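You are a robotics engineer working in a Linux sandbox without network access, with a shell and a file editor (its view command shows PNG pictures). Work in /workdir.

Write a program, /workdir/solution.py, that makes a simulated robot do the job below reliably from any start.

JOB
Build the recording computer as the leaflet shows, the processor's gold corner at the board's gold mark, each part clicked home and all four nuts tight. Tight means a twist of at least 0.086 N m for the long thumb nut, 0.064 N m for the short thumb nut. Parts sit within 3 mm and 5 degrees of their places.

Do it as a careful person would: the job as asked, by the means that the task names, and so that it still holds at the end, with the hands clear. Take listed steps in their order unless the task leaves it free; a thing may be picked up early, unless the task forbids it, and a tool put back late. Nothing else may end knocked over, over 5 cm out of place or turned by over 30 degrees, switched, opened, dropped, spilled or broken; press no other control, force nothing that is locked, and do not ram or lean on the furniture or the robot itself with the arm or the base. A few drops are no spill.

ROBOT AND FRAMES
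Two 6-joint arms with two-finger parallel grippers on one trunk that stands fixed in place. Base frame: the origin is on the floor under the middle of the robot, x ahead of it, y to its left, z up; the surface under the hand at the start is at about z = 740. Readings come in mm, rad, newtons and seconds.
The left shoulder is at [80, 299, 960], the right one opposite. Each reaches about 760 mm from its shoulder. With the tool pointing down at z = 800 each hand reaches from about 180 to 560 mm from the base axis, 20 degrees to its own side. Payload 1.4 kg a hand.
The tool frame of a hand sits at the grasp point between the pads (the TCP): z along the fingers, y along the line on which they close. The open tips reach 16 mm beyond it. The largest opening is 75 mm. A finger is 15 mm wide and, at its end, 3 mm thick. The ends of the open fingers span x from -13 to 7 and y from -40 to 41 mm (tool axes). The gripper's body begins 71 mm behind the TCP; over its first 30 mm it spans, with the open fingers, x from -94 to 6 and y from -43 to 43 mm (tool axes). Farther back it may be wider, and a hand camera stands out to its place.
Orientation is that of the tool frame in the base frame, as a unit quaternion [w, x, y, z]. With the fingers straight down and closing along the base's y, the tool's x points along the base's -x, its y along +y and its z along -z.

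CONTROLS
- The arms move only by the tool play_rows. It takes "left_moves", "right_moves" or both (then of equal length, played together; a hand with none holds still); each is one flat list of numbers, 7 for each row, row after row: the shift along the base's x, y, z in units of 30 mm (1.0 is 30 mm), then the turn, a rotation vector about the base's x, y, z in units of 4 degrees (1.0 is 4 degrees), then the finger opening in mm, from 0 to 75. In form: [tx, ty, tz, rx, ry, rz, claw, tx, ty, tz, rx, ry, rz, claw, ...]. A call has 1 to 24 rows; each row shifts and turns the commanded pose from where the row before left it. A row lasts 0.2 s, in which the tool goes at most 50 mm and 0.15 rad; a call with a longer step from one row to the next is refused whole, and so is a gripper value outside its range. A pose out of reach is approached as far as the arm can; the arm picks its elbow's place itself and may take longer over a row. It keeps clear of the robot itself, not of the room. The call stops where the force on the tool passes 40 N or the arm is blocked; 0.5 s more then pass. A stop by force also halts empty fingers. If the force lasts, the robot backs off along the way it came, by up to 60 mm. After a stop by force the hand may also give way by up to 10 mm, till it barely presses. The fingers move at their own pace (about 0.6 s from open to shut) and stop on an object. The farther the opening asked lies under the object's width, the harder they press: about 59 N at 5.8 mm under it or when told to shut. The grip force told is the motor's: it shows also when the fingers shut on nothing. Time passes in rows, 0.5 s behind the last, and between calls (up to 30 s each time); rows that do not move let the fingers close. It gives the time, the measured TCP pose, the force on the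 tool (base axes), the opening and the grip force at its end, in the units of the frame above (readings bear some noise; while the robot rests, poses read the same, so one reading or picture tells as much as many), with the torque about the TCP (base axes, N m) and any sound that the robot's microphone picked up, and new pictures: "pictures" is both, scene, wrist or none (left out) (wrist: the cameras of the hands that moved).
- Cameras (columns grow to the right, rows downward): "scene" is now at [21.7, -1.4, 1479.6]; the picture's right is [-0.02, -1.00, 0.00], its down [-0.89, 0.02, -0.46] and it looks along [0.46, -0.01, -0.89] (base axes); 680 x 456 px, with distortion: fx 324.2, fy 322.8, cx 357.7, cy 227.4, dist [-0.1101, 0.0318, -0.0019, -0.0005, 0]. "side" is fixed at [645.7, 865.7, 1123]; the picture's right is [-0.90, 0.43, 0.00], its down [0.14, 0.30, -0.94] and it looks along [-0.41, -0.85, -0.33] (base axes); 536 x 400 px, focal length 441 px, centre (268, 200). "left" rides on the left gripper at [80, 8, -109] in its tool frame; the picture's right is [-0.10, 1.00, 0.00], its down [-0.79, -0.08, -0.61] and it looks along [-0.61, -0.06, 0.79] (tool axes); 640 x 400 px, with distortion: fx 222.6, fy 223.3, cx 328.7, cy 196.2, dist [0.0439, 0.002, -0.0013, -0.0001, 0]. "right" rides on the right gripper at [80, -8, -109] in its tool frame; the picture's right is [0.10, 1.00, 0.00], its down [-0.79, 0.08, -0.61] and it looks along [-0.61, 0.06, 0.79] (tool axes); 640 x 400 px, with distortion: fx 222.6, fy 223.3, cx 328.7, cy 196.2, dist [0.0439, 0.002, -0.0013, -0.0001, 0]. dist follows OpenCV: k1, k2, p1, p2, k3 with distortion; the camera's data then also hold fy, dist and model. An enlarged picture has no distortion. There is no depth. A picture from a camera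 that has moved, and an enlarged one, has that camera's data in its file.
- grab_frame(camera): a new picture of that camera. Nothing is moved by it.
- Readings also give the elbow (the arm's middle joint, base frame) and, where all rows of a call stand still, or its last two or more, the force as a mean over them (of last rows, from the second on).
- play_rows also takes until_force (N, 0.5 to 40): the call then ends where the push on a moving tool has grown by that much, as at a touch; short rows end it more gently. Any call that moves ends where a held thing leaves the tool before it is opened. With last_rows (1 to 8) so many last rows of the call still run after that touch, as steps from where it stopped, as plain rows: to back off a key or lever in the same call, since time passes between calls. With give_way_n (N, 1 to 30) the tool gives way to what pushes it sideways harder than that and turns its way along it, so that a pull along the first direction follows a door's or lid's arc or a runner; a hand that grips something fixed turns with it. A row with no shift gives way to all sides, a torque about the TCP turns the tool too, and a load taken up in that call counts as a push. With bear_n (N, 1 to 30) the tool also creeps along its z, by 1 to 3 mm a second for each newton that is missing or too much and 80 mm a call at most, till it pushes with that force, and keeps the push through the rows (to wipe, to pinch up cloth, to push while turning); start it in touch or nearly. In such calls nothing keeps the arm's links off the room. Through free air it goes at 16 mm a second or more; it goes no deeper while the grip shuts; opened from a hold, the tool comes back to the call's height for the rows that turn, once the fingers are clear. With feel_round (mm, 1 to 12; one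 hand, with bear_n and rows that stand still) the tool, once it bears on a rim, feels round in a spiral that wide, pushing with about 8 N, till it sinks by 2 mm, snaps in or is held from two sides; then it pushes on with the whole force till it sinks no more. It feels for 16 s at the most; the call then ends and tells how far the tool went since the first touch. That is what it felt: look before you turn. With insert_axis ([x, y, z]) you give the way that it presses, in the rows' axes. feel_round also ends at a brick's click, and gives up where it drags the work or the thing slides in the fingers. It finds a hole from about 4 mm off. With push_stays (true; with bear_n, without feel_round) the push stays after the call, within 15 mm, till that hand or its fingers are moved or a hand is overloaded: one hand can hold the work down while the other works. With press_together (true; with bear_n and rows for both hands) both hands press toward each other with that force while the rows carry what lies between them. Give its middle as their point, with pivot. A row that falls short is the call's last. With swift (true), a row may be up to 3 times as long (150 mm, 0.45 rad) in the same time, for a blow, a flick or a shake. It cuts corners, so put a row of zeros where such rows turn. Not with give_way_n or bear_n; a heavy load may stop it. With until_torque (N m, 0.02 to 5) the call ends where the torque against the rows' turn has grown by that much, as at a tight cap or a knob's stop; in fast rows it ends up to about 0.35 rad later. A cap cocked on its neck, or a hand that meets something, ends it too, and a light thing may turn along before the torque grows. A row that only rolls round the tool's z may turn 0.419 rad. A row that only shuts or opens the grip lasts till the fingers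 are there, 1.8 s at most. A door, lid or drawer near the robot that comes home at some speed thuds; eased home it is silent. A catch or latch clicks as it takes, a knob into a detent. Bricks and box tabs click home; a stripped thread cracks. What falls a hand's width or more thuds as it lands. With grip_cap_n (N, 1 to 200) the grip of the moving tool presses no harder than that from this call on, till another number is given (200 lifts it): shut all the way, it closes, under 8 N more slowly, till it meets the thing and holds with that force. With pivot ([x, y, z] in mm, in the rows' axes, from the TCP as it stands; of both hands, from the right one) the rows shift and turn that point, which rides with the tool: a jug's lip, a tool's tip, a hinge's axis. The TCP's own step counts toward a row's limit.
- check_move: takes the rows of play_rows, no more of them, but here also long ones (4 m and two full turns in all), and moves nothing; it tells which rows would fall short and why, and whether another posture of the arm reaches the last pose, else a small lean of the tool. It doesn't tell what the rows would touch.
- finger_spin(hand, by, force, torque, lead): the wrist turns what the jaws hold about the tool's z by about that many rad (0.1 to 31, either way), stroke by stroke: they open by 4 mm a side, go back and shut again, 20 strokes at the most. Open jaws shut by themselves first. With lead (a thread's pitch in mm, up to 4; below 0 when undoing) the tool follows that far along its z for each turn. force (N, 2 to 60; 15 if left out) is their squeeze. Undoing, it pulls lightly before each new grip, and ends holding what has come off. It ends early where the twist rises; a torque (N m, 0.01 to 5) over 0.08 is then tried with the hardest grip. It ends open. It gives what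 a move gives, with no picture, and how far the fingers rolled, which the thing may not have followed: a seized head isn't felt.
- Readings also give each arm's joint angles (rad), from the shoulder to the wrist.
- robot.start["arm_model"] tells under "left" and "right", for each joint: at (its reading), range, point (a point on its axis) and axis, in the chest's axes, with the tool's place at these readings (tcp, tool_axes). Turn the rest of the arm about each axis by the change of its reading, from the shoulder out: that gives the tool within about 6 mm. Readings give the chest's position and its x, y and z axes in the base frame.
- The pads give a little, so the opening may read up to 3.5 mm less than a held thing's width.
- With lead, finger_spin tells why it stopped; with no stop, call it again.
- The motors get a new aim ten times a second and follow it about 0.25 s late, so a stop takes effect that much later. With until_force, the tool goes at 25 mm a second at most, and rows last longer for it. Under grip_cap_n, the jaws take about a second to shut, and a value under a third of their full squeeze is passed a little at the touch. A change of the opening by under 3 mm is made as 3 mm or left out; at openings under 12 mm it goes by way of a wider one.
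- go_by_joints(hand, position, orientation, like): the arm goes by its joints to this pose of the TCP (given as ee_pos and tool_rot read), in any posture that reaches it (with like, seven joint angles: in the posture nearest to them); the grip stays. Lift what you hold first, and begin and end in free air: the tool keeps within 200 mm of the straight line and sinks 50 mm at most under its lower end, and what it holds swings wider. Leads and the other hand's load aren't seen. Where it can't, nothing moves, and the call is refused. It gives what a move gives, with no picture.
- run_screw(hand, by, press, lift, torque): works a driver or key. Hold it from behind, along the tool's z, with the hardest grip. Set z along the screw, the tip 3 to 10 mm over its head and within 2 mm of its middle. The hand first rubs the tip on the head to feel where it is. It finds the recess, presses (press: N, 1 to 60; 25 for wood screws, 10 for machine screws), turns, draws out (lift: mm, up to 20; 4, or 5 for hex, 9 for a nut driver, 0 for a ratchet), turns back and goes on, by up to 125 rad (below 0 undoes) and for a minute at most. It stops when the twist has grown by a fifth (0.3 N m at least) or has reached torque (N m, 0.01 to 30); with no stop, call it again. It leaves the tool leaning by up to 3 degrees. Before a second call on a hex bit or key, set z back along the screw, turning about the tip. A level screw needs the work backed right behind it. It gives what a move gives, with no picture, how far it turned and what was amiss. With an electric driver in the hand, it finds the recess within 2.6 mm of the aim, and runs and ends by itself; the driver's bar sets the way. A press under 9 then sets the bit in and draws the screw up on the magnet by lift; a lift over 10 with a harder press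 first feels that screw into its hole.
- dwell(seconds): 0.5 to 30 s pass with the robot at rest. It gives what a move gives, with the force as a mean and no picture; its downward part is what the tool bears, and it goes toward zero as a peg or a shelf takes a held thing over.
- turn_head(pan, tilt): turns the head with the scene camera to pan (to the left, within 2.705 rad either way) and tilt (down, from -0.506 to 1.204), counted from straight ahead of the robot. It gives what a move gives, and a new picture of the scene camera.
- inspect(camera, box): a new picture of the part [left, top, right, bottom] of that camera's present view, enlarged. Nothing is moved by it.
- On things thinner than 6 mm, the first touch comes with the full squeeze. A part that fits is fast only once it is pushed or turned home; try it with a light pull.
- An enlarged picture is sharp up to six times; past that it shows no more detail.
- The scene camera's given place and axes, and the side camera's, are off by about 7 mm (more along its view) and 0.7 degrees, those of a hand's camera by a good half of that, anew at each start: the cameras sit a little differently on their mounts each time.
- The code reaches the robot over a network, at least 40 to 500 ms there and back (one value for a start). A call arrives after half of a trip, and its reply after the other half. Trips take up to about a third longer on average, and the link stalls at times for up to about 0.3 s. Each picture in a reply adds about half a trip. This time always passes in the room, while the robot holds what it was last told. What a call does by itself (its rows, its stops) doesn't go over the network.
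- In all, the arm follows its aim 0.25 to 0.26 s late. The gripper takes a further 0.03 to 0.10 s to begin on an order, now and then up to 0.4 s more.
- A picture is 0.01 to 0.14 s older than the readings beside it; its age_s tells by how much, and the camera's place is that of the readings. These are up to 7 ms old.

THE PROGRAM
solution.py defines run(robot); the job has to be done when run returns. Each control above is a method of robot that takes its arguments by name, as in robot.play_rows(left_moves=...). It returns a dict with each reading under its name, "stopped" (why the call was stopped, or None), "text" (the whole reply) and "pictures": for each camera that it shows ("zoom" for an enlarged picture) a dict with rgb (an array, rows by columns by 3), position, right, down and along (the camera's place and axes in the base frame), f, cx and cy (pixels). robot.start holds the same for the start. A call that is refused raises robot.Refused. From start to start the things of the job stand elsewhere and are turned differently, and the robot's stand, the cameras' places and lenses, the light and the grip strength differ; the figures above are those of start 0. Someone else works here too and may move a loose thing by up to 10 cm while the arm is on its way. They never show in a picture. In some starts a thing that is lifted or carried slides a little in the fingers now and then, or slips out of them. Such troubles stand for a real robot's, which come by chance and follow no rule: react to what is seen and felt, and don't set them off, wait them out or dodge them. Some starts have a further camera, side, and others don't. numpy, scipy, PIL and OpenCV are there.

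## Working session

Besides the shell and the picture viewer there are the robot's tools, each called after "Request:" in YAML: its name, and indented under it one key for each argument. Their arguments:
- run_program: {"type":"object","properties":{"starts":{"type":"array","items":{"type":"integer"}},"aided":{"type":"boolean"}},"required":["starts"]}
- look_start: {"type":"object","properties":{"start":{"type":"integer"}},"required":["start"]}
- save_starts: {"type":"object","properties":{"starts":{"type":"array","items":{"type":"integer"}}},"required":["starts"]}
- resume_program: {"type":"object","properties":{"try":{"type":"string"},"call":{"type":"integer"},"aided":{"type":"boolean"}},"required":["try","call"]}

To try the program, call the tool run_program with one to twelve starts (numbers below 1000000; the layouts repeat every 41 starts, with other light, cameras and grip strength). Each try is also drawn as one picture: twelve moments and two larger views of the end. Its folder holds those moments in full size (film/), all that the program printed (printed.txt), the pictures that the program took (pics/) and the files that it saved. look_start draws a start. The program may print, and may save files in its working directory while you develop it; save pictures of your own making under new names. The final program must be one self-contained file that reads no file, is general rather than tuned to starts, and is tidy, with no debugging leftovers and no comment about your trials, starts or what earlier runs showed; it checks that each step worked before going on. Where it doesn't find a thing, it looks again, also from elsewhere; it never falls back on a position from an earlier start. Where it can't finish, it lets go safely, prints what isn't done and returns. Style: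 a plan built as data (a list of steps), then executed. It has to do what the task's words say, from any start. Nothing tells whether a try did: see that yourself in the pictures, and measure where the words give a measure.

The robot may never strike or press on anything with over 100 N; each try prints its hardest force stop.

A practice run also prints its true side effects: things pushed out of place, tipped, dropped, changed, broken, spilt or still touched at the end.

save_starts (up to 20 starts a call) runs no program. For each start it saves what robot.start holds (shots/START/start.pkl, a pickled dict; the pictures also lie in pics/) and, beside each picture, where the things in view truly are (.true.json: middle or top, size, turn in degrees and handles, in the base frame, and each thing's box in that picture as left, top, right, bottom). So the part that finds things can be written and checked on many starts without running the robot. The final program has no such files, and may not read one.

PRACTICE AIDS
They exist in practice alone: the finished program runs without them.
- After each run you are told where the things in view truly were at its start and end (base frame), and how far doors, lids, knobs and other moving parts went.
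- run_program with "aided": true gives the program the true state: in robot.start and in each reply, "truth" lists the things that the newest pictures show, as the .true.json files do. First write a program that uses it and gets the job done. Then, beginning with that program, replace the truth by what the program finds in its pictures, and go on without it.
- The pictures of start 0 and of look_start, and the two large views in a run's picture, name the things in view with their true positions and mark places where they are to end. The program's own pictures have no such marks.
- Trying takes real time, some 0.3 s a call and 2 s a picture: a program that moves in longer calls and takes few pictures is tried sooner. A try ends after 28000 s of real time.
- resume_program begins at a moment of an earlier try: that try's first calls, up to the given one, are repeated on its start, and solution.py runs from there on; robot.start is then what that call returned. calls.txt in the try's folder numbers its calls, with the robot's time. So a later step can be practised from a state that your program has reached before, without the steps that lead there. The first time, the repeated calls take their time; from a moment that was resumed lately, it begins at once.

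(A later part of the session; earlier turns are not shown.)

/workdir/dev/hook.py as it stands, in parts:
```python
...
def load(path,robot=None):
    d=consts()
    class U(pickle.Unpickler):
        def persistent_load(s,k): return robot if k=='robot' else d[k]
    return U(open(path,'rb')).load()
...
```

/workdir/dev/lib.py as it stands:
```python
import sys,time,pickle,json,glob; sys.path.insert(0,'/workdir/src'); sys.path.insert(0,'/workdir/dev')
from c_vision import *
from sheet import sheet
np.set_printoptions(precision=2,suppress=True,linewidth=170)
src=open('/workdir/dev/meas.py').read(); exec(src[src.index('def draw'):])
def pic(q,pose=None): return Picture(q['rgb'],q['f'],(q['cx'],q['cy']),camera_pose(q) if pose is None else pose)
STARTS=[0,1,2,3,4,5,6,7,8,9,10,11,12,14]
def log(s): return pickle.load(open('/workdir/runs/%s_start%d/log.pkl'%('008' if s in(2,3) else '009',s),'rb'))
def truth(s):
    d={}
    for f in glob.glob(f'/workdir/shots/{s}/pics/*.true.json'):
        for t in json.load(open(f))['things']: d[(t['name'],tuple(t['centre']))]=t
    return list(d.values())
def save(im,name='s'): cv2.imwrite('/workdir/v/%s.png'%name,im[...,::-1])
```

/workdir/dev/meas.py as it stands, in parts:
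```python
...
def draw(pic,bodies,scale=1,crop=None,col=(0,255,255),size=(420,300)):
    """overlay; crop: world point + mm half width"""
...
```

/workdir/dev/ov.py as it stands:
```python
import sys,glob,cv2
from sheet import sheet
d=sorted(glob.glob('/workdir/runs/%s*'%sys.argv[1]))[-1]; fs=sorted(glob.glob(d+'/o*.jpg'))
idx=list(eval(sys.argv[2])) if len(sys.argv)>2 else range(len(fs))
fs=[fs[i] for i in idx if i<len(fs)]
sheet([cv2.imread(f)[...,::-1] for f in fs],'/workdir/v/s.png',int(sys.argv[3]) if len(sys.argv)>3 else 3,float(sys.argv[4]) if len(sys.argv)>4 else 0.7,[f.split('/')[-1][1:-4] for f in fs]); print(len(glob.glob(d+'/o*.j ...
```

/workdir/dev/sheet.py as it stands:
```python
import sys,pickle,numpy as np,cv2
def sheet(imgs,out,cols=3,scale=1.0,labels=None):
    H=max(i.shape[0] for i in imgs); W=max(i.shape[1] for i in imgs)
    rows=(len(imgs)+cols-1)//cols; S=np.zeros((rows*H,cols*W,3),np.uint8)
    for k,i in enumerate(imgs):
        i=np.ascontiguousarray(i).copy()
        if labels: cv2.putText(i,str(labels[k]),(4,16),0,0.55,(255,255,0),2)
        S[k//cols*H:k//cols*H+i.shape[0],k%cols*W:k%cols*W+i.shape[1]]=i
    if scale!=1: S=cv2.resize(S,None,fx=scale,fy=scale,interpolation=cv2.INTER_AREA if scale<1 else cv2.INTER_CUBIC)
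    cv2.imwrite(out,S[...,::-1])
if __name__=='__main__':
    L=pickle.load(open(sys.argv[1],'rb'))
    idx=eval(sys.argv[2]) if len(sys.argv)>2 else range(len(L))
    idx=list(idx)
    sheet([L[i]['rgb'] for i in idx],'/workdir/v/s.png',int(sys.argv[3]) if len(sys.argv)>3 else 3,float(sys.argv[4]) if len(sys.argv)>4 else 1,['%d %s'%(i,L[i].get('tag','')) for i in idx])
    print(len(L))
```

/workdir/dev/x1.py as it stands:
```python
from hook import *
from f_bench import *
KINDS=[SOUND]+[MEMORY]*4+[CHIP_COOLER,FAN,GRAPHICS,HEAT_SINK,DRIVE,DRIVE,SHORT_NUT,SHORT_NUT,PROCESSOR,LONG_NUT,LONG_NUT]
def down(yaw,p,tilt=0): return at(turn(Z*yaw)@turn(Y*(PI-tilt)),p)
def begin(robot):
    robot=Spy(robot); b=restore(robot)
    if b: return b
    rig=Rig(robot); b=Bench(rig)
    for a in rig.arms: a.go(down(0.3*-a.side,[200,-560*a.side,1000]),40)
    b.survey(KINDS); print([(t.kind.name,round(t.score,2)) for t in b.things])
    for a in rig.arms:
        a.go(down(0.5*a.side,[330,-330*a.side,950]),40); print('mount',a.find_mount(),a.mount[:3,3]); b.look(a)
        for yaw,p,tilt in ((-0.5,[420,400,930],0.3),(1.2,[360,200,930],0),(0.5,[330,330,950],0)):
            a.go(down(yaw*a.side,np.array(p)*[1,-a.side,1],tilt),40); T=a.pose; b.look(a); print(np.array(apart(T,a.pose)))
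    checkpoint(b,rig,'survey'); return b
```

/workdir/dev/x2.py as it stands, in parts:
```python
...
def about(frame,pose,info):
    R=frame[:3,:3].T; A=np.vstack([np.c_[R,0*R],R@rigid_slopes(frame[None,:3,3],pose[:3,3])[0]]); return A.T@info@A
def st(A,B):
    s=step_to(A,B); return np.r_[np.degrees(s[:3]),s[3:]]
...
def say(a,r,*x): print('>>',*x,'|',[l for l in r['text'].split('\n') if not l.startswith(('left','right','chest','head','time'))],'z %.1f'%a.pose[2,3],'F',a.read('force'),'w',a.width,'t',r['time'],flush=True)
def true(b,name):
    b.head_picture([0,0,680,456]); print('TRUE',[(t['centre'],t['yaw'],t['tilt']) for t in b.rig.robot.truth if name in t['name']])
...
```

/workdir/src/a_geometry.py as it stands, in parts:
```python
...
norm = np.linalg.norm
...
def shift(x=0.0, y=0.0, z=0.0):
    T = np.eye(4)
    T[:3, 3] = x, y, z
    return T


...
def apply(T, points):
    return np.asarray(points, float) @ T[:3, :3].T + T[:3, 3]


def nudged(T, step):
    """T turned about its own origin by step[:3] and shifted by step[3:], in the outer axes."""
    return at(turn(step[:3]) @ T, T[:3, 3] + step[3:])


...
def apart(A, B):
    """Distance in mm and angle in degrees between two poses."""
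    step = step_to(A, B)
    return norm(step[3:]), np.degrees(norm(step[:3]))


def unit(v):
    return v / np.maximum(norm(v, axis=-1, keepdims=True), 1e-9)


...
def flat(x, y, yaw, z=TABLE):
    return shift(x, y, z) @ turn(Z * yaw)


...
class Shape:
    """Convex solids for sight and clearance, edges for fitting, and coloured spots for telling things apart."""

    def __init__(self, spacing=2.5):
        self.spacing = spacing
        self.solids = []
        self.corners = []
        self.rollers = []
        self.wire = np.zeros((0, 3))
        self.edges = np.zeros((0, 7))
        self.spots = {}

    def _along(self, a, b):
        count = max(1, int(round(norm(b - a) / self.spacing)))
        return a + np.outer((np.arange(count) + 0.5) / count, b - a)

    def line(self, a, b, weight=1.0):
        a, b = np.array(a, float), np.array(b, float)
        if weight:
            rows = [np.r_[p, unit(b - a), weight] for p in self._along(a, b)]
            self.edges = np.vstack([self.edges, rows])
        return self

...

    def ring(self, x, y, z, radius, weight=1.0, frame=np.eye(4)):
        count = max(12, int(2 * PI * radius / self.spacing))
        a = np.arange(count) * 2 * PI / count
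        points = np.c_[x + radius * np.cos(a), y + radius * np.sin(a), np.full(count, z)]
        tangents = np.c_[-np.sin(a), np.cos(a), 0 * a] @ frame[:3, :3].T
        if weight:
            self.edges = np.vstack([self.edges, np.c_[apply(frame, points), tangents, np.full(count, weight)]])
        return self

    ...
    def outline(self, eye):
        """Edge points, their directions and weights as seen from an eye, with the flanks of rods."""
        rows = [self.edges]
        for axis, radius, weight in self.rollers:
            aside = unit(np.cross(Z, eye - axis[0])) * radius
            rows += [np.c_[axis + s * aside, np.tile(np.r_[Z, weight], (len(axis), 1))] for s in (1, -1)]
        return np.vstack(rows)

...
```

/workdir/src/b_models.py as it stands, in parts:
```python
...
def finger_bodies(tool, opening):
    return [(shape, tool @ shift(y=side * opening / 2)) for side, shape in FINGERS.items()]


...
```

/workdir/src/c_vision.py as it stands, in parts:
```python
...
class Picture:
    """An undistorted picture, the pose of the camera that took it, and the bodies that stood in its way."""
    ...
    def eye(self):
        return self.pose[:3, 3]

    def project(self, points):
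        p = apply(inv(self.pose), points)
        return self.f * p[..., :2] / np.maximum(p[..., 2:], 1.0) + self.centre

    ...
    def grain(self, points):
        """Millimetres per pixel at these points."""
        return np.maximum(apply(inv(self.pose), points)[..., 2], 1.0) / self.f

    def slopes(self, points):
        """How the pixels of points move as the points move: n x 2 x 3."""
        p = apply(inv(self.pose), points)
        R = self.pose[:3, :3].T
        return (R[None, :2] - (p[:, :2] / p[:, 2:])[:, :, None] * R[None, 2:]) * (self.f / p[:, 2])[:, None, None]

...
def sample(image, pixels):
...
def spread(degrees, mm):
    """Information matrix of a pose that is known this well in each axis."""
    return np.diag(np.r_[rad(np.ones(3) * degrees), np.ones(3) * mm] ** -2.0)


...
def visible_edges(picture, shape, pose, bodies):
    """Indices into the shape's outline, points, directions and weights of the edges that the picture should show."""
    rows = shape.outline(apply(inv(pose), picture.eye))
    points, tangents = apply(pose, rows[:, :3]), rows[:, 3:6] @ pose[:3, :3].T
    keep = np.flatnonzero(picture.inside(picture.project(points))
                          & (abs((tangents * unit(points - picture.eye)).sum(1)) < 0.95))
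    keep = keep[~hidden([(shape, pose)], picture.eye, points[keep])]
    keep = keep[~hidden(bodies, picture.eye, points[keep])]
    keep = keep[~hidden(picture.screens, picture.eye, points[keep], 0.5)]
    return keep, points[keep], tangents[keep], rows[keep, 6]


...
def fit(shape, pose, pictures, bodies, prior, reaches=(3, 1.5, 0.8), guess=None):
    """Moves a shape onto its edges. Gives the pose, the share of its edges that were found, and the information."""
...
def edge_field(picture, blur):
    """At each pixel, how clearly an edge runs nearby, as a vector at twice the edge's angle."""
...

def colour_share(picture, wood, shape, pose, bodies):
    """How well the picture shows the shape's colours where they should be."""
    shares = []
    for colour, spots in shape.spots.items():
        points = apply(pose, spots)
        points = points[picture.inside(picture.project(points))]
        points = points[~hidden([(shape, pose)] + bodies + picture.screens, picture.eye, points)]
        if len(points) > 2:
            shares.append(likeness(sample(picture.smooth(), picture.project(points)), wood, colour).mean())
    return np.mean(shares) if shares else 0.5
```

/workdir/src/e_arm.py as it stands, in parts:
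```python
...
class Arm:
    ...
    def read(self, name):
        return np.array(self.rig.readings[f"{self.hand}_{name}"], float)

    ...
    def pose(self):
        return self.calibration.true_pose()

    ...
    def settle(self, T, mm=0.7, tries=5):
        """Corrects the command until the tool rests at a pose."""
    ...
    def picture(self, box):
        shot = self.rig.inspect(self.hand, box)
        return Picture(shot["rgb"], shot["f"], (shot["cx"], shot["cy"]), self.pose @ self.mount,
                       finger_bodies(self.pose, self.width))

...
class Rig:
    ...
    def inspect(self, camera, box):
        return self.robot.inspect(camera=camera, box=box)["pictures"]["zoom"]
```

View /workdir/v/s.png

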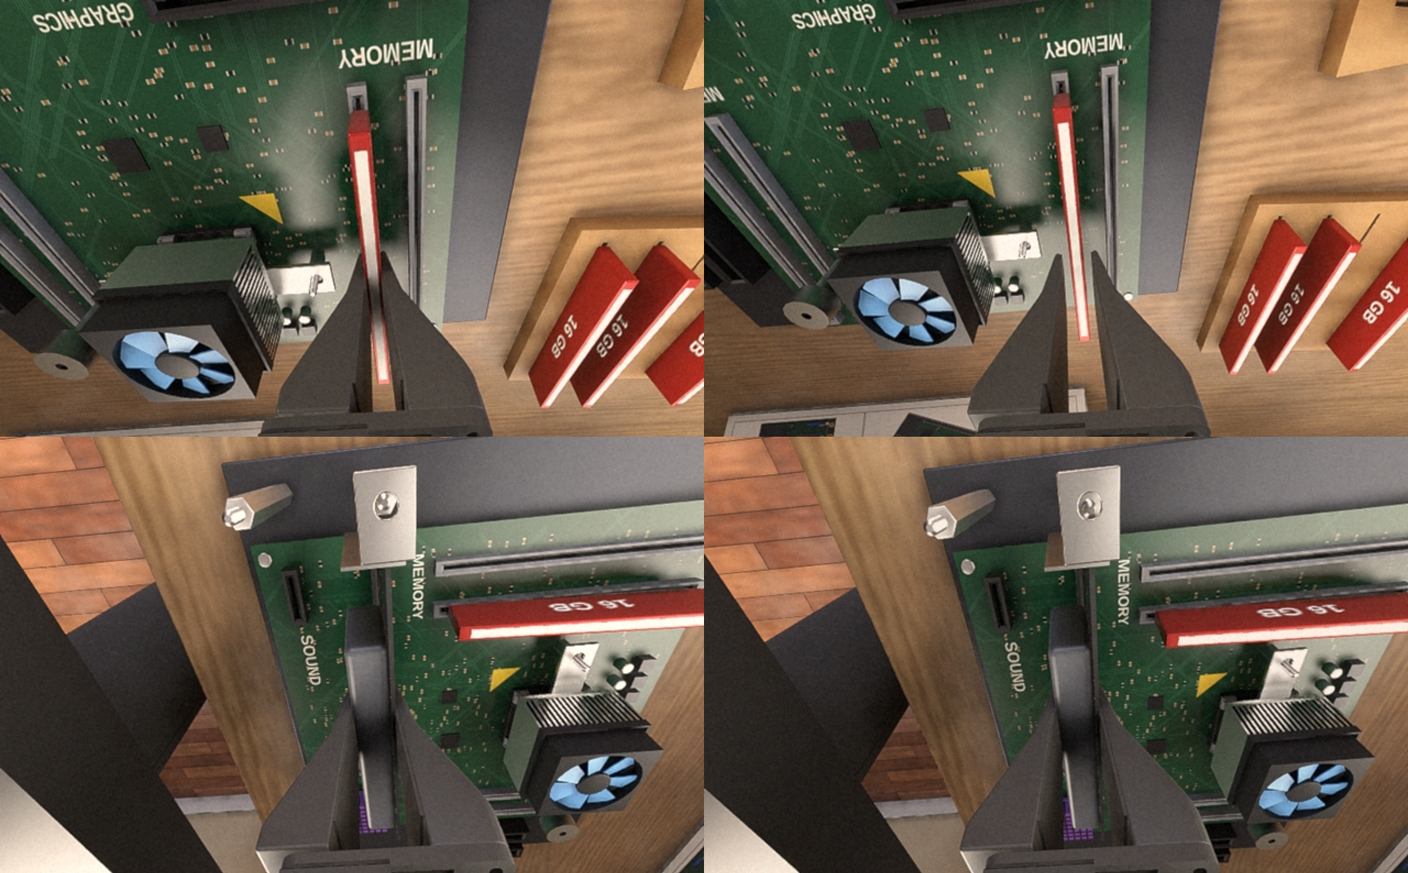

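```bash
cd /workdir; cat >> dev/x2.py <<'E'
def side(b,p,half,name,cam='side'):
    lens=b.rig.lenses[cam]; P=b.head if cam=='scene' else lens.pose
    s=b.rig.inspect(cam,lens.box(apply(inv(P),[p-half,p+half]),0)); count[0]+=1; cv2.imwrite('o%03d_%s.jpg'%(count[0],name),s['rgb'][...,::-1])
E
cat > solution.py <<'E'
import sys; sys.path.insert(0,'/workdir/dev')
from x2 import *
def run(robot):
    b=begin(robot); a,R=b.rig.arms; t=a.held; T=a.pose
    side(b,t.middle,60,'hover'); a.go(shift(z=15)@T); side(b,t.middle,60,'up')
    for dx in (-3.5,-2):
        a.go(shift(dx,0,0)@T); a.settle(shift(dx,0,0)@T,0.4); side(b,t.middle,60,'over'); print(st(T,a.pose))
        r=a.go(shift(dx,0,-14)@T,1.5); say(a,r,dx); print(st(T,a.pose)); side(b,t.middle,60,'down')
        r=a.go(shift(dx,0,-26)@T,1.5); say(a,r,dx); print(st(T,a.pose)); side(b,t.middle,60,'pressed'); true(b,'stick')
        if 'snap' in r['text']: break
        a.go(shift(dx,0,3)@T,3)
E
```

```text
(no output)
```

Request:
resume_program:
  try: "022_start0"
  call: 551
  aided: true

```text
start 0: the program ran to its end; ended at 871 s after 25 calls; force stops 0; side effects: rig memory1 is still touched; picture: runs/024_start0/film.png
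truly, at the start (base frame, mm): open computer frame middle [380.0, 40.0, 791.0], turned -89.0 degrees; processor middle [437.0, -381.0, 769.0], turned -66.0 degrees; heat sink middle [447.0, -242.0, 760.0], turned 163.0 degrees; long thumb nut middle [221.0, -200.0, 773.0], turned 39.0 degrees; long thumb nut middle [250.0, -271.0, 773.0], turned 56.0 degrees; cooling fan middle [556.0, -251.0, 750.0], turned -92.0 degrees; memory stick middle [521.0, 365.0, 766.0], turned -94.0 degrees; memory stick middle [518.0, 331.0, 766.0], turned -94.0 degrees; memory stick middle [515.0, 299.0, 766.0], turned -94.0 degrees; memory stick middle [513.0, 267.0, 766.0], turned -94.0 degrees; chip cooler middle [613.0, -114.0, 750.0], turned -8.0 degrees; graphics card middle [330.0, 373.0, 780.0], turned -85.0 degrees; sound card middle [270.0, 387.0, 779.0], turned -85.0 degrees; short thumb nut middle [343.0, -302.0, 748.0], turned -158.0 degrees; short thumb nut middle [322.0, -401.0, 748.0], turned -3.0 degrees; drive middle [458.0, -428.0, 795.0], turned -66.0 degrees
truly, at the end (base frame, mm): open computer frame middle [380.0, 40.0, 791.0], turned -89.0 degrees; heat sink middle [431.0, 59.0, 798.0], turned 91.0 degrees; long thumb nut middle [221.0, -200.0, 773.0], turned 39.0 degrees; long thumb nut middle [430.0, 6.0, 806.0], turned 38.0 degrees; cooling fan middle [431.0, 58.0, 823.0], turned 0.0 degrees; memory stick middle [521.0, 365.0, 766.0], turned -94.0 degrees; memory stick middle [422.0, 140.0, 796.0], turned -90.0 degrees; memory stick middle [515.0, 299.0, 766.0], turned -94.0 degrees; memory stick middle [513.0, 267.0, 766.0], turned -94.0 degrees; chip cooler middle [299.0, -25.0, 777.0], turned 91.0 degrees; graphics card middle [330.0, 373.0,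 780.0], turned -85.0 degrees; sound card middle [270.0, 387.0, 779.0], turned -85.0 degrees; short thumb nut middle [343.0, -302.0, 748.0], turned -158.0 degrees; short thumb nut middle [322.0, -401.0, 748.0], turned -3.0 degrees; drive middle [458.0, -428.0, 795.0], turned -66.0 degrees; drive middle [472.0, -461.0, 795.0], turned -66.0 degrees
```

```bash
cd /workdir; cat runs/024_start0/log.txt | cut -c1-300; python dev/ov.py 024 "range(8)" 3 0.9
```

```text
[ 0.07 -0.08  0.13 -3.82  0.85  0.06]
>> -3.5 | [] z 806.4 F [ 4.9 -0.8 10.7] w 6.1 t 854.9
[-0.31  0.19  0.12 -4.21  0.48 -7.22]
>> -3.5 | [] z 804.1 F [-1.2  2.6 26.7] w 6.1 t 858.5
[-0.22  0.64  0.13 -5.53  0.51 -9.57]
TRUE [([521.0, 365.0, 766.0], -94.0, 3), ([420.0, 141.0, 789.0], -90.0, 3), ([515.0, 299.0, 766.0], -94.0, 3), ([513.0, 267.0, 766.0], -94.0, 3)]
[-0.21 -0.08  0.11 -1.73 -0.06  0.21]
>> -2 | [] z 806.7 F [ 2.1 -1.  12.5] w 6.1 t 865.5
[-0.22 -0.09  0.2  -2.73  0.85 -6.97]
>> -2 | [] z 802.0 F [-3.   0.6 28.5] w 6.1 t 869.1
[ -0.01   0.48   0.04  -4.77   0.91 -11.64]
TRUE [([521.0, 365.0, 766.0], -94.0, 3), ([421.0, 141.0, 788.0], -90.0, 2), ([515.0, 299.0, 766.0], -94.0, 3), ([513.0, 267.0, 766.0], -94.0, 3)]
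8
```

View /workdir/v/s.png

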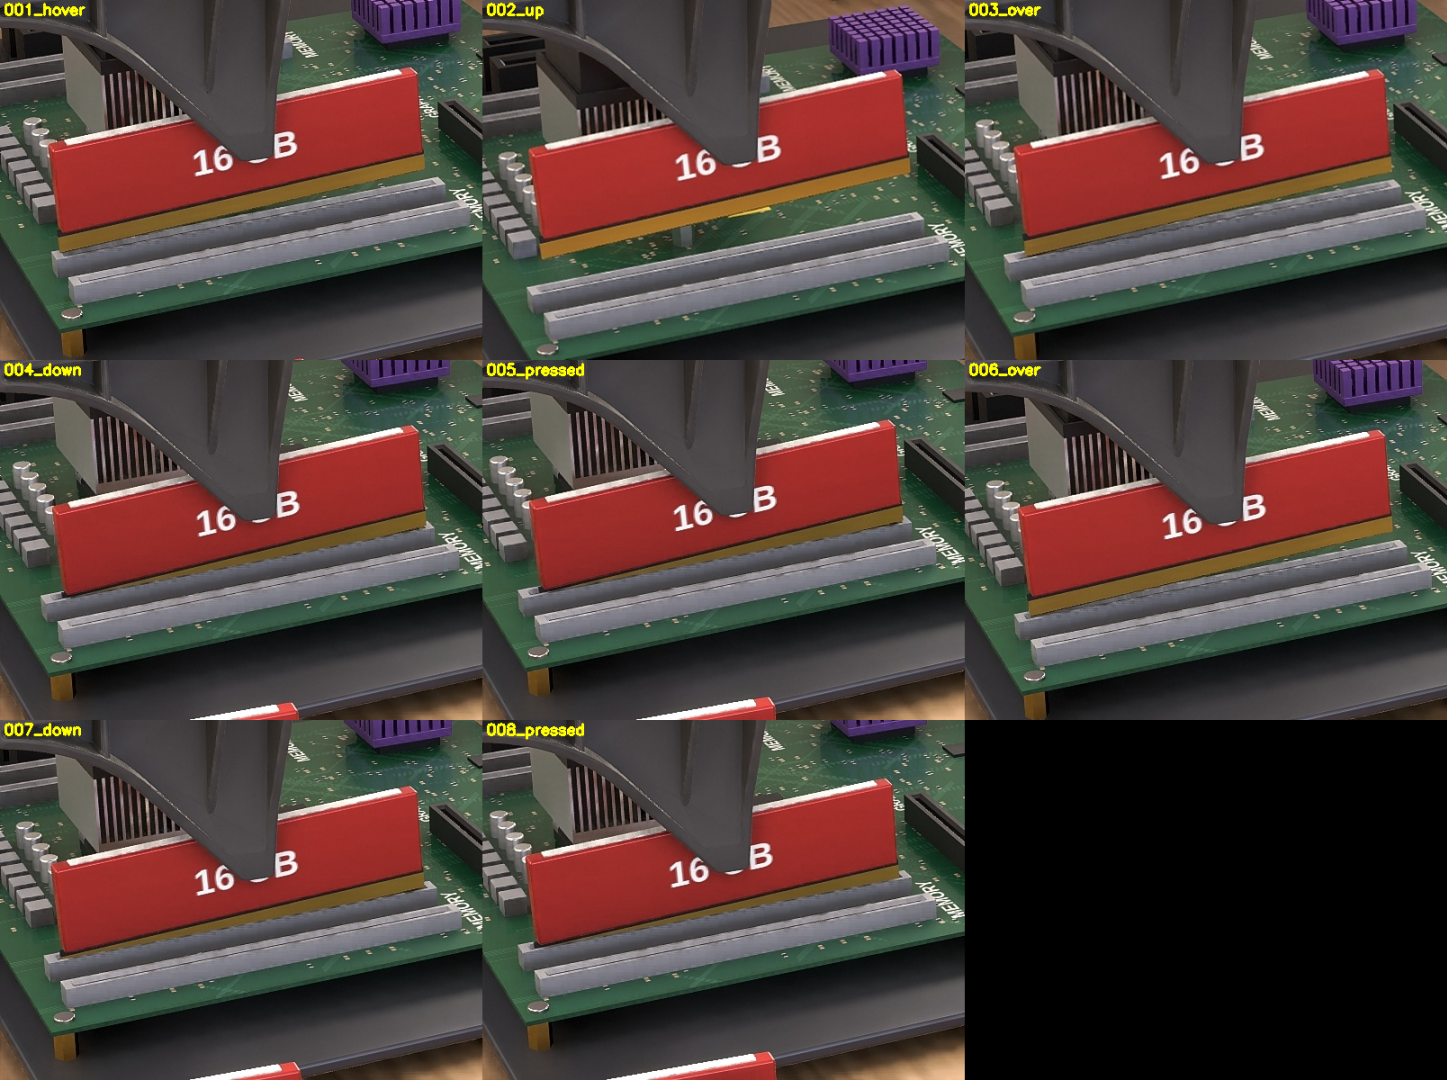

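```bash
cd /workdir
python - <<'E'
import re
p='/workdir/src/a_geometry.py'; s=open(p).read()
s=s.replace('''    """Convex solids for sight and clearance, edges for fitting, and coloured spots for telling things apart."""
''','''    """Convex solids for sight and clearance, edges for fitting, and coloured spots for telling things apart.

    A row of edges holds a point, a direction, a weight by length for searching, and a more even one for fitting.
    """
''')
s=s.replace("self.edges = np.zeros((0, 7))","self.edges = np.zeros((0, 8))")
s=s.replace('''    def _along(self, a, b):
        count = max(1, int(round(norm(b - a) / self.spacing)))
''','''    def _along(self, a, b, least=1):
        count = max(least, int(round(norm(b - a) / self.spacing)))
''')
s=s.replace('''            rows = [np.r_[p, unit(b - a), weight] for p in self._along(a, b)]
            self.edges = np.vstack([self.edges, rows])
''','''            length = norm(b - a)
            points = self._along(a, b, min(4, math.ceil(length)))
            weights = weight * np.array([length / self.spacing, 4 * min(length, length ** 0.4 * 2) ** 0.7]) / len(points)
            self.edges = np.vstack([self.edges, [np.r_[p, unit(b - a), weights] for p in points]])
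''')
s=s.replace('''            self.edges = np.vstack([self.edges, np.c_[apply(frame, points), tangents, np.full(count, weight)]])
''','''            weights = np.tile([weight, weight * 20 * radius ** 0.4 / count], (count, 1))
            self.edges = np.vstack([self.edges, np.c_[points, tangents, weights]])
''')
s=s.replace("def ring(self, x, y, z, radius, weight=1.0, frame=np.eye(4)):","def ring(self, x, y, z, radius, weight=1.0):")
s=s.replace("tangents = np.c_[-np.sin(a), np.cos(a), 0 * a] @ frame[:3, :3].T","tangents = np.c_[-np.sin(a), np.cos(a), 0 * a]")
s=s.replace("np.tile(np.r_[Z, weight], (len(axis), 1))","np.tile(np.r_[Z, weight, weight * 5 / len(axis) ** 0.6], (len(axis), 1))")
open(p,'w').write(s)
p='/workdir/src/c_vision.py'; s=open(p).read()
s=s.replace("return keep, points[keep], tangents[keep], rows[keep, 6]","return keep, points[keep], tangents[keep], rows[keep, 7]")
open(p,'w').write(s)
E
cat > /tmp/a.py <<'E'
import sys; sys.path.insert(0,'/workdir/dev')
from x2 import *
import json
from sheet import sheet
for l in (1.6,4,6.6,32,130): print(l,4*min(l,2*l**.4)**.7)
f=[f for f in glob.glob('/workdir/ck/*.pkl') if os.path.basename(f).startswith('84')]; print(f)
b,n=load(f[0]); a=b.rig.arms[0]; t=a.held; print(n,t.pose)
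ims=[]
for k in (586,596,602,610):
    try: j=json.load(open('/workdir/runs/022_start0/pics/%d_zoom.json'%k))
    except Exception as e: continue
    rgb=cv2.imread('/workdir/runs/022_start0/pics/%d_zoom.png'%k)[...,::-1].copy()
    z=Picture(rgb,j['f'],(j['cx'],j['cy']),a.pose@a.mount,finger_bodies(a.pose,a.width))
    for prior,re in ((spread([.5,.3,.5],[.4,.4,.4]),(1.2,.7)),(spread([.5,6,.5],[6,.4,6]),(6,3,1.5,.7))):
        T,share,info=fit(t.kind.shape,a.pose@a.nominal,[z],[],about(a.pose,t.pose,prior),re)
        print(k,'%.2f'%share,st(a.pose@a.nominal,T),'tilt',np.degrees(np.arcsin(T[2,1])))
    ims.append(draw(z,[(t.kind.shape,T)],2)[:,400:900])
sheet(ims,'/workdir/v/s.png',4,0.9)
E
python /tmp/a.py
```

```text
1.6 5.558325543102998
4 9.579829636951429
6.6 11.021819392561524
32 17.14837540058069
130 25.391311120712096
['/workdir/ck/844.9_422.0_139.6_812.0_199.4_-561.2_1000.0.pkl']
551 [[ -0.01  -1.    -0.01 424.97]
 [  1.    -0.01   0.01 141.77]
 [ -0.01  -0.01   1.   775.5 ]
 [  0.     0.     0.     1.  ]]
596 0.66 [-0.07 -0.03  0.2   0.27  0.08  0.2 ] tilt -1.5167794782621673
596 0.69 [ 0.09 -2.59  0.21  5.35 -0.03 -5.81] tilt -4.08022869054448
602 0.65 [0.08 0.05 0.2  0.13 0.24 0.2 ] tilt -1.435423165379448
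602 0.63 [ 0.02 -2.4  -0.06  6.    0.03 -8.8 ] tilt -3.8942292736543993
610 0.65 [-0.14 -0.06  0.26  0.04  0.04  0.11] tilt -1.5521095779951588
610 0.68 [-0.04 -2.35  0.08  5.91 -0.15 -8.61] tilt -3.842782112284208
```

View /workdir/v/s.png

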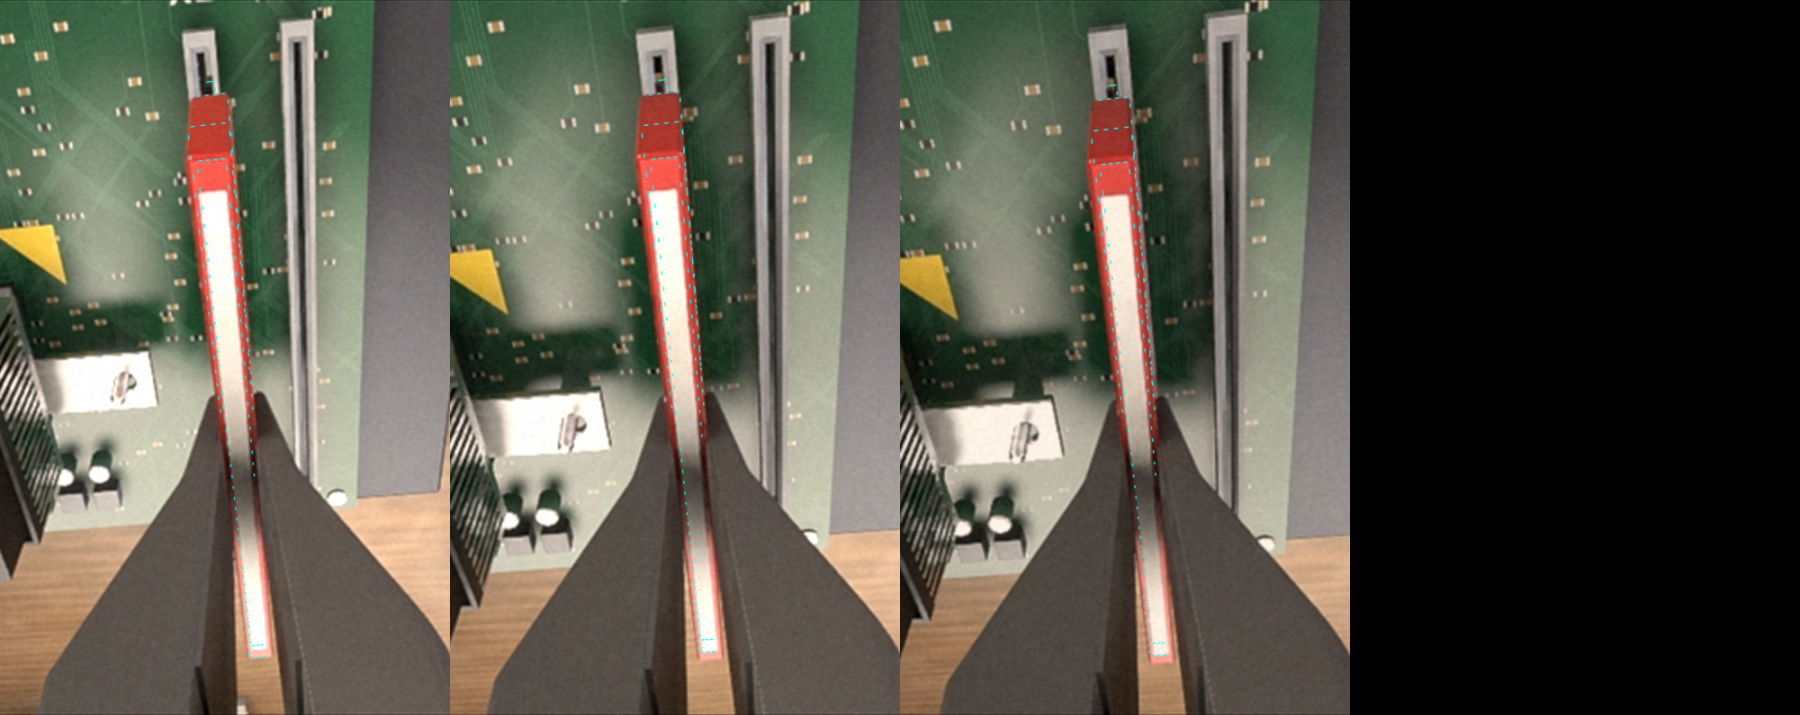

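```bash
cd /workdir; python - <<'E'
p='/workdir/src/c_vision.py'; s=open(p).read()
s=s.replace('''def colour_share(''','''def likeliest(picture, shape, pose, moves, bodies, count):
    """Of the poses that the moves lead to, some whose edges fall best on the picture's, each unlike the others."""
    _, points, tangents, weights = visible_edges(picture, shape, pose, bodies)
    if len(points) < 4:
        return [pose]
    along = unit(np.einsum("nij,nj->ni", picture.slopes(points), tangents))
    stamp = np.c_[along[:, 0] ** 2 - along[:, 1] ** 2, 2 * along[:, 0] * along[:, 1]] * weights[:, None]
    field = edge_field(picture, 0.4 / picture.grain(points).mean())
    pixels = [picture.project(points @ part[:, :3, :3].transpose(0, 2, 1) + part[:, None, :3, 3]).astype(np.float32)
              for part in np.array_split(moves, 1 + len(moves) // 500)]
    scores = np.concatenate([(sample(field, part) * stamp).sum((1, 2)) for part in pixels])
    pixels, chosen = np.concatenate(pixels), []
    for _ in range(count):
        best = scores.argmax()
        chosen.append(moves[best] @ pose)
        scores[abs(pixels - pixels[best]).max((1, 2)) * picture.grain(points).mean() < 1.5] = -np.inf
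    return chosen


def colour_share(''')
open(p,'w').write(s)
E
cat > /tmp/a.py <<'E'
import sys; sys.path.insert(0,'/workdir/dev')
from x2 import *
import json
from sheet import sheet
f=[f for f in glob.glob('/workdir/ck/*.pkl') if os.path.basename(f).startswith('844')]
b,n=load(f[0]); a=b.rig.arms[0]; t=a.held
ims=[]
rng=np.random.default_rng(0)
S=np.array([nudged(np.eye(4),np.array([0,rad(r),0,x,0,z])) for r,x,z in rng.normal(size=(6000,3))*(4,3.5,3.5)])
for k in (596,602,610):
    j=json.load(open('/workdir/runs/022_start0/pics/%d_zoom.json'%k))
    rgb=cv2.imread('/workdir/runs/022_start0/pics/%d_zoom.png'%k)[...,::-1].copy()
    z=Picture(rgb,j['f'],(j['cx'],j['cy']),a.pose@a.mount,finger_bodies(a.pose,a.width))
    t0=time.time(); C=likeliest(z,t.kind.shape,a.pose@a.hold,a.pose@S@inv(a.pose),[],5); print(time.time()-t0); R=[]
    for T in C:
        T,share,info=fit(t.kind.shape,T,[z],[],about(a.pose,t.pose,spread([.5,5,.5],[4,.4,4])),(1.5,1,.7),a.pose@a.nominal)
        print(k,'%.2f'%share,st(a.pose@a.nominal,T),'tilt %.1f'%np.degrees(np.arcsin(T[2,1]))); R.append((share,T))
    T=max(R,key=lambda r:r[0])[1]
    ims.append(draw(z,[(t.kind.shape,T)],2)[:,500:800])
sheet(ims,'/workdir/v/s.png',3,1)
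E
python /tmp/a.py
```

```text
0.10333991050720215
596 0.82 [-0.07  3.66  0.14  1.97  0.08  0.64] tilt 2.2
596 0.79 [-0.06  3.12  0.2   1.6   0.13  3.58] tilt 1.6
596 0.79 [-0.02  4.11  0.16  2.25  0.04 -1.76] tilt 2.6
596 0.82 [-0.08  3.66  0.16  1.98  0.08  0.57] tilt 2.2
596 0.82 [-0.08  3.68  0.15  1.93  0.08  0.65] tilt 2.2
0.10076785087585449
602 0.81 [0.02 3.53 0.1  2.01 0.23 0.94] tilt 2.0
602 0.75 [ 0.11  4.13  0.07  2.35  0.15 -2.01] tilt 2.6
602 0.75 [-0.04  3.06  0.11  1.7   0.25  3.42] tilt 1.6
602 0.80 [0.03 3.58 0.09 1.94 0.24 1.  ] tilt 2.1
602 0.67 [ 0.11  2.    0.15  4.5   0.17 -1.66] tilt 0.5
0.09814310073852539
610 0.82 [-0.13  3.58  0.21  1.9   0.05  1.12] tilt 2.1
610 0.77 [-0.09  3.11  0.26  1.61  0.09  3.57] tilt 1.6
610 0.77 [-0.08  4.24  0.17  2.24 -0.01 -1.77] tilt 2.7
610 0.68 [-0.01  0.75  0.2   6.57 -0.03 -3.7 ] tilt -0.7
610 0.82 [-0.13  3.55  0.2   1.93  0.05  1.11] tilt 2.1
```

View /workdir/v/s.png

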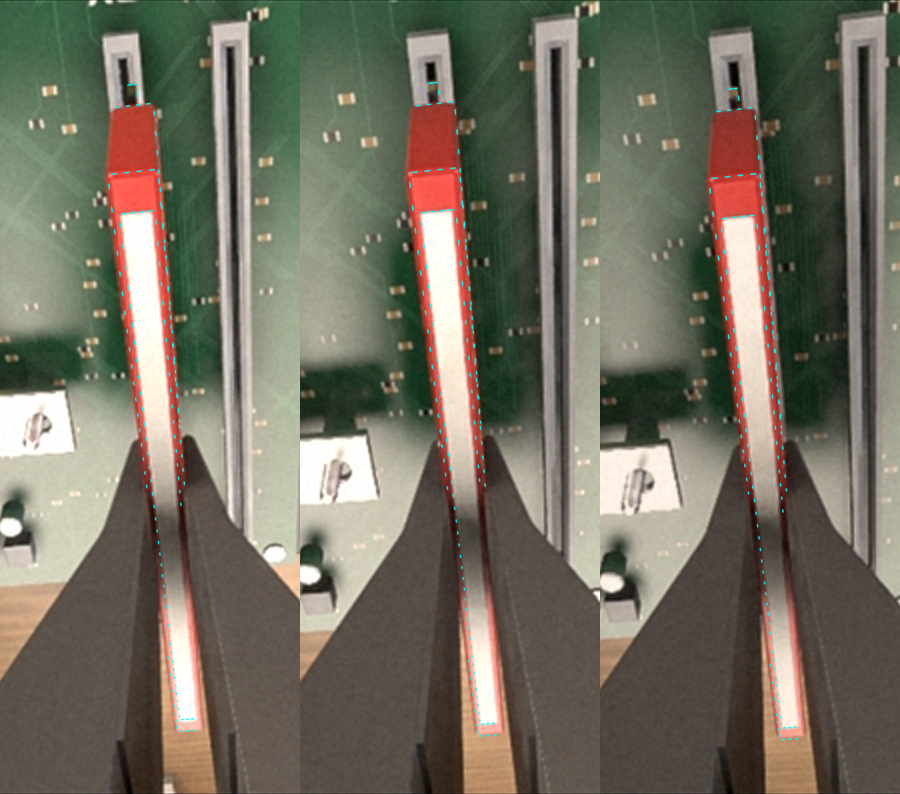

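```bash
cd /workdir/dev; cat > /tmp/a.py <<'E'
import sys; sys.path.insert(0,'/workdir/dev')
from lib import *
for s in range(20):
    T=truth(s); g=lambda n:[t for t in T if t['name']==n]
    def rel(a,b): return (apply(inv(flat(*a['centre'][:2],rad(a['yaw']),0)),b['centre'])[:2].round().astype(int).tolist(),int((b['yaw']-a['yaw']+180)%360-180))
    fr=g('open computer frame')[0]
    o='%2d F%s %d|'%(s,[int(v) for v in fr['centre'][:2]],fr['yaw'])
    if g('processor'): o+='D'+''.join(str(rel(g('processor')[0],d)) for d in g('drive'))
    G,S=g('graphics card'),g('sound card')
    o+='|G%s S%s'%([(int(t['tilt']),int(t['centre'][2]-740)) for t in G],[(int(t['tilt']),int(t['centre'][2]-740)) for t in S])
    if G and S and G[0]['tilt']<5 and S[0]['tilt']<5: o+=str(rel(G[0],S[0]))
    o+='|L%s s%s'%tuple([(int(t['tilt']),int(t['centre'][2]-740),int(t['centre'][0])) for t in g(n)] for n in('long thumb nut','short thumb nut'))
    o+=''.join(' !%s %d'%(t['name'],t['tilt']) for t in T if t['tilt']>5 and 'nut' not in t['name'] and 'card' not in t['name'])
    print(o.replace(', ',','))
E
python /tmp/a.py
```

```text
 0 F[380,40] -89|D([51,0],0)|G[(1,40)] S[(0,39)]([-19,-59],0)|L[(0,33,221),(0,33,250)] s[(0,8,343),(0,8,322)]
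 1 F[467,14] -97|D([52,-1],0)|G[(90,12)] S[(0,39)]|L[(0,23,285),(0,23,281)] s[(0,18,267),(0,8,339)]
 2 F[306,127] -94|D([52,1],0)|G[(1,40)] S[(89,17)]|L[(0,23,268),(0,33,218)] s[(0,19,212),(0,8,286)]
 3 F[357,131] -4|D([52,-1],0)([88,-1],0)|G[(1,40)] S[(0,39)]([-20,-58],0)|L[(0,23,265),(0,33,271)] s[(0,18,276)]
 4 F[393,65] -180|D([52,0],0)|G[(90,12)] S[(0,39)]|L[(0,33,213),(0,33,232)] s[(0,8,371),(0,8,338)]
 5 F[412,149] 13|D([52,0],0)|G[(90,12)] S[(90,17)]|L[(0,33,231),(0,33,239)] s[(0,18,213),(0,8,278)]
 6 F[390,150] 174|D([52,-1],0)|G[(90,12)] S[(0,39)]|L[(0,23,234),(84,8,287)] s[(0,8,369),(0,8,384)]
 7 F[469,88] -3|D([52,0],0)|G[(1,40)] S[(72,13)]|L[(0,23,308),(0,23,305)] s[(0,18,333),(90,9,387)]
 8 F[442,-45] -87|D([52,0],0)|G[(1,40)] S[(0,39)]([-19,-58],0)|L[(0,23,404),(0,33,299)] s[(0,18,305),(180,8,363)]
 9 F[417,-6] -2|D([52,-1],0)|G[(1,40)] S[(90,8)]|L[(0,23,313),(0,33,268)] s[(0,8,220),(180,8,309)]
10 F[407,41] -88|D([52,-1],0)|G[(90,12)] S[(0,39)]|L[(0,23,285),(0,33,189)] s[(0,8,275),(0,8,274)]
11 F[328,-29] -86|D([52,0],0)|G[(1,40)] S[(0,39)]([-19,-60],0)|L[(0,23,237),(0,33,210)] s[(0,18,184),(0,8,382)]
12 F[310,71] -99|D([52,0],0)([88,1],0)|G[(1,40)] S[(91,16)]|L[(0,23,245),(0,33,184)] s[(0,8,266)]
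13 F[458,-27] -82|D([52,0],0)|G[(1,40)] S[(0,39)]([-20,-58],0)|L[(0,23,278),(0,33,300)] s[(0,8,516),(90,9,255)]
14 F[516,158] -78|D([52,0],0)|G[(90,12)] S[(90,20)]|L[(0,23,447),(0,23,402)] s[(90,9,319),(0,18,346)]
15 F[455,14] -80|D([52,0],0)|G[(89,18)] S[(0,39)]|L[(0,23,232),(0,23,299)] s[(0,18,268),(0,8,335)]
16 F[359,123] -93|D([52,-1],0)|G[(1,40)] S[(0,39)]([-19,-58],0)|L[(0,23,254),(0,23,340)] s[(0,8,386),(0,8,333)]
17 F[398,140] 85|D([52,0],0)|G[(1,40)] S[(107,16)]|L[(0,33,276),(0,33,257)] s[(0,18,249),(0,8,330)]
18 F[508,31] 167|D([52,0],0)|G[(1,40)] S[(0,39)]([-19,-59],0)|L[(0,33,334),(0,33,335)] s[(0,8,398),(180,8,393)]
19 F[368,26] -96|D([52,1],0)|G[(1,40)] S[(90,8)]|L[(0,33,228),(0,33,251)] s[(90,9,290),(0,8,360)]
```

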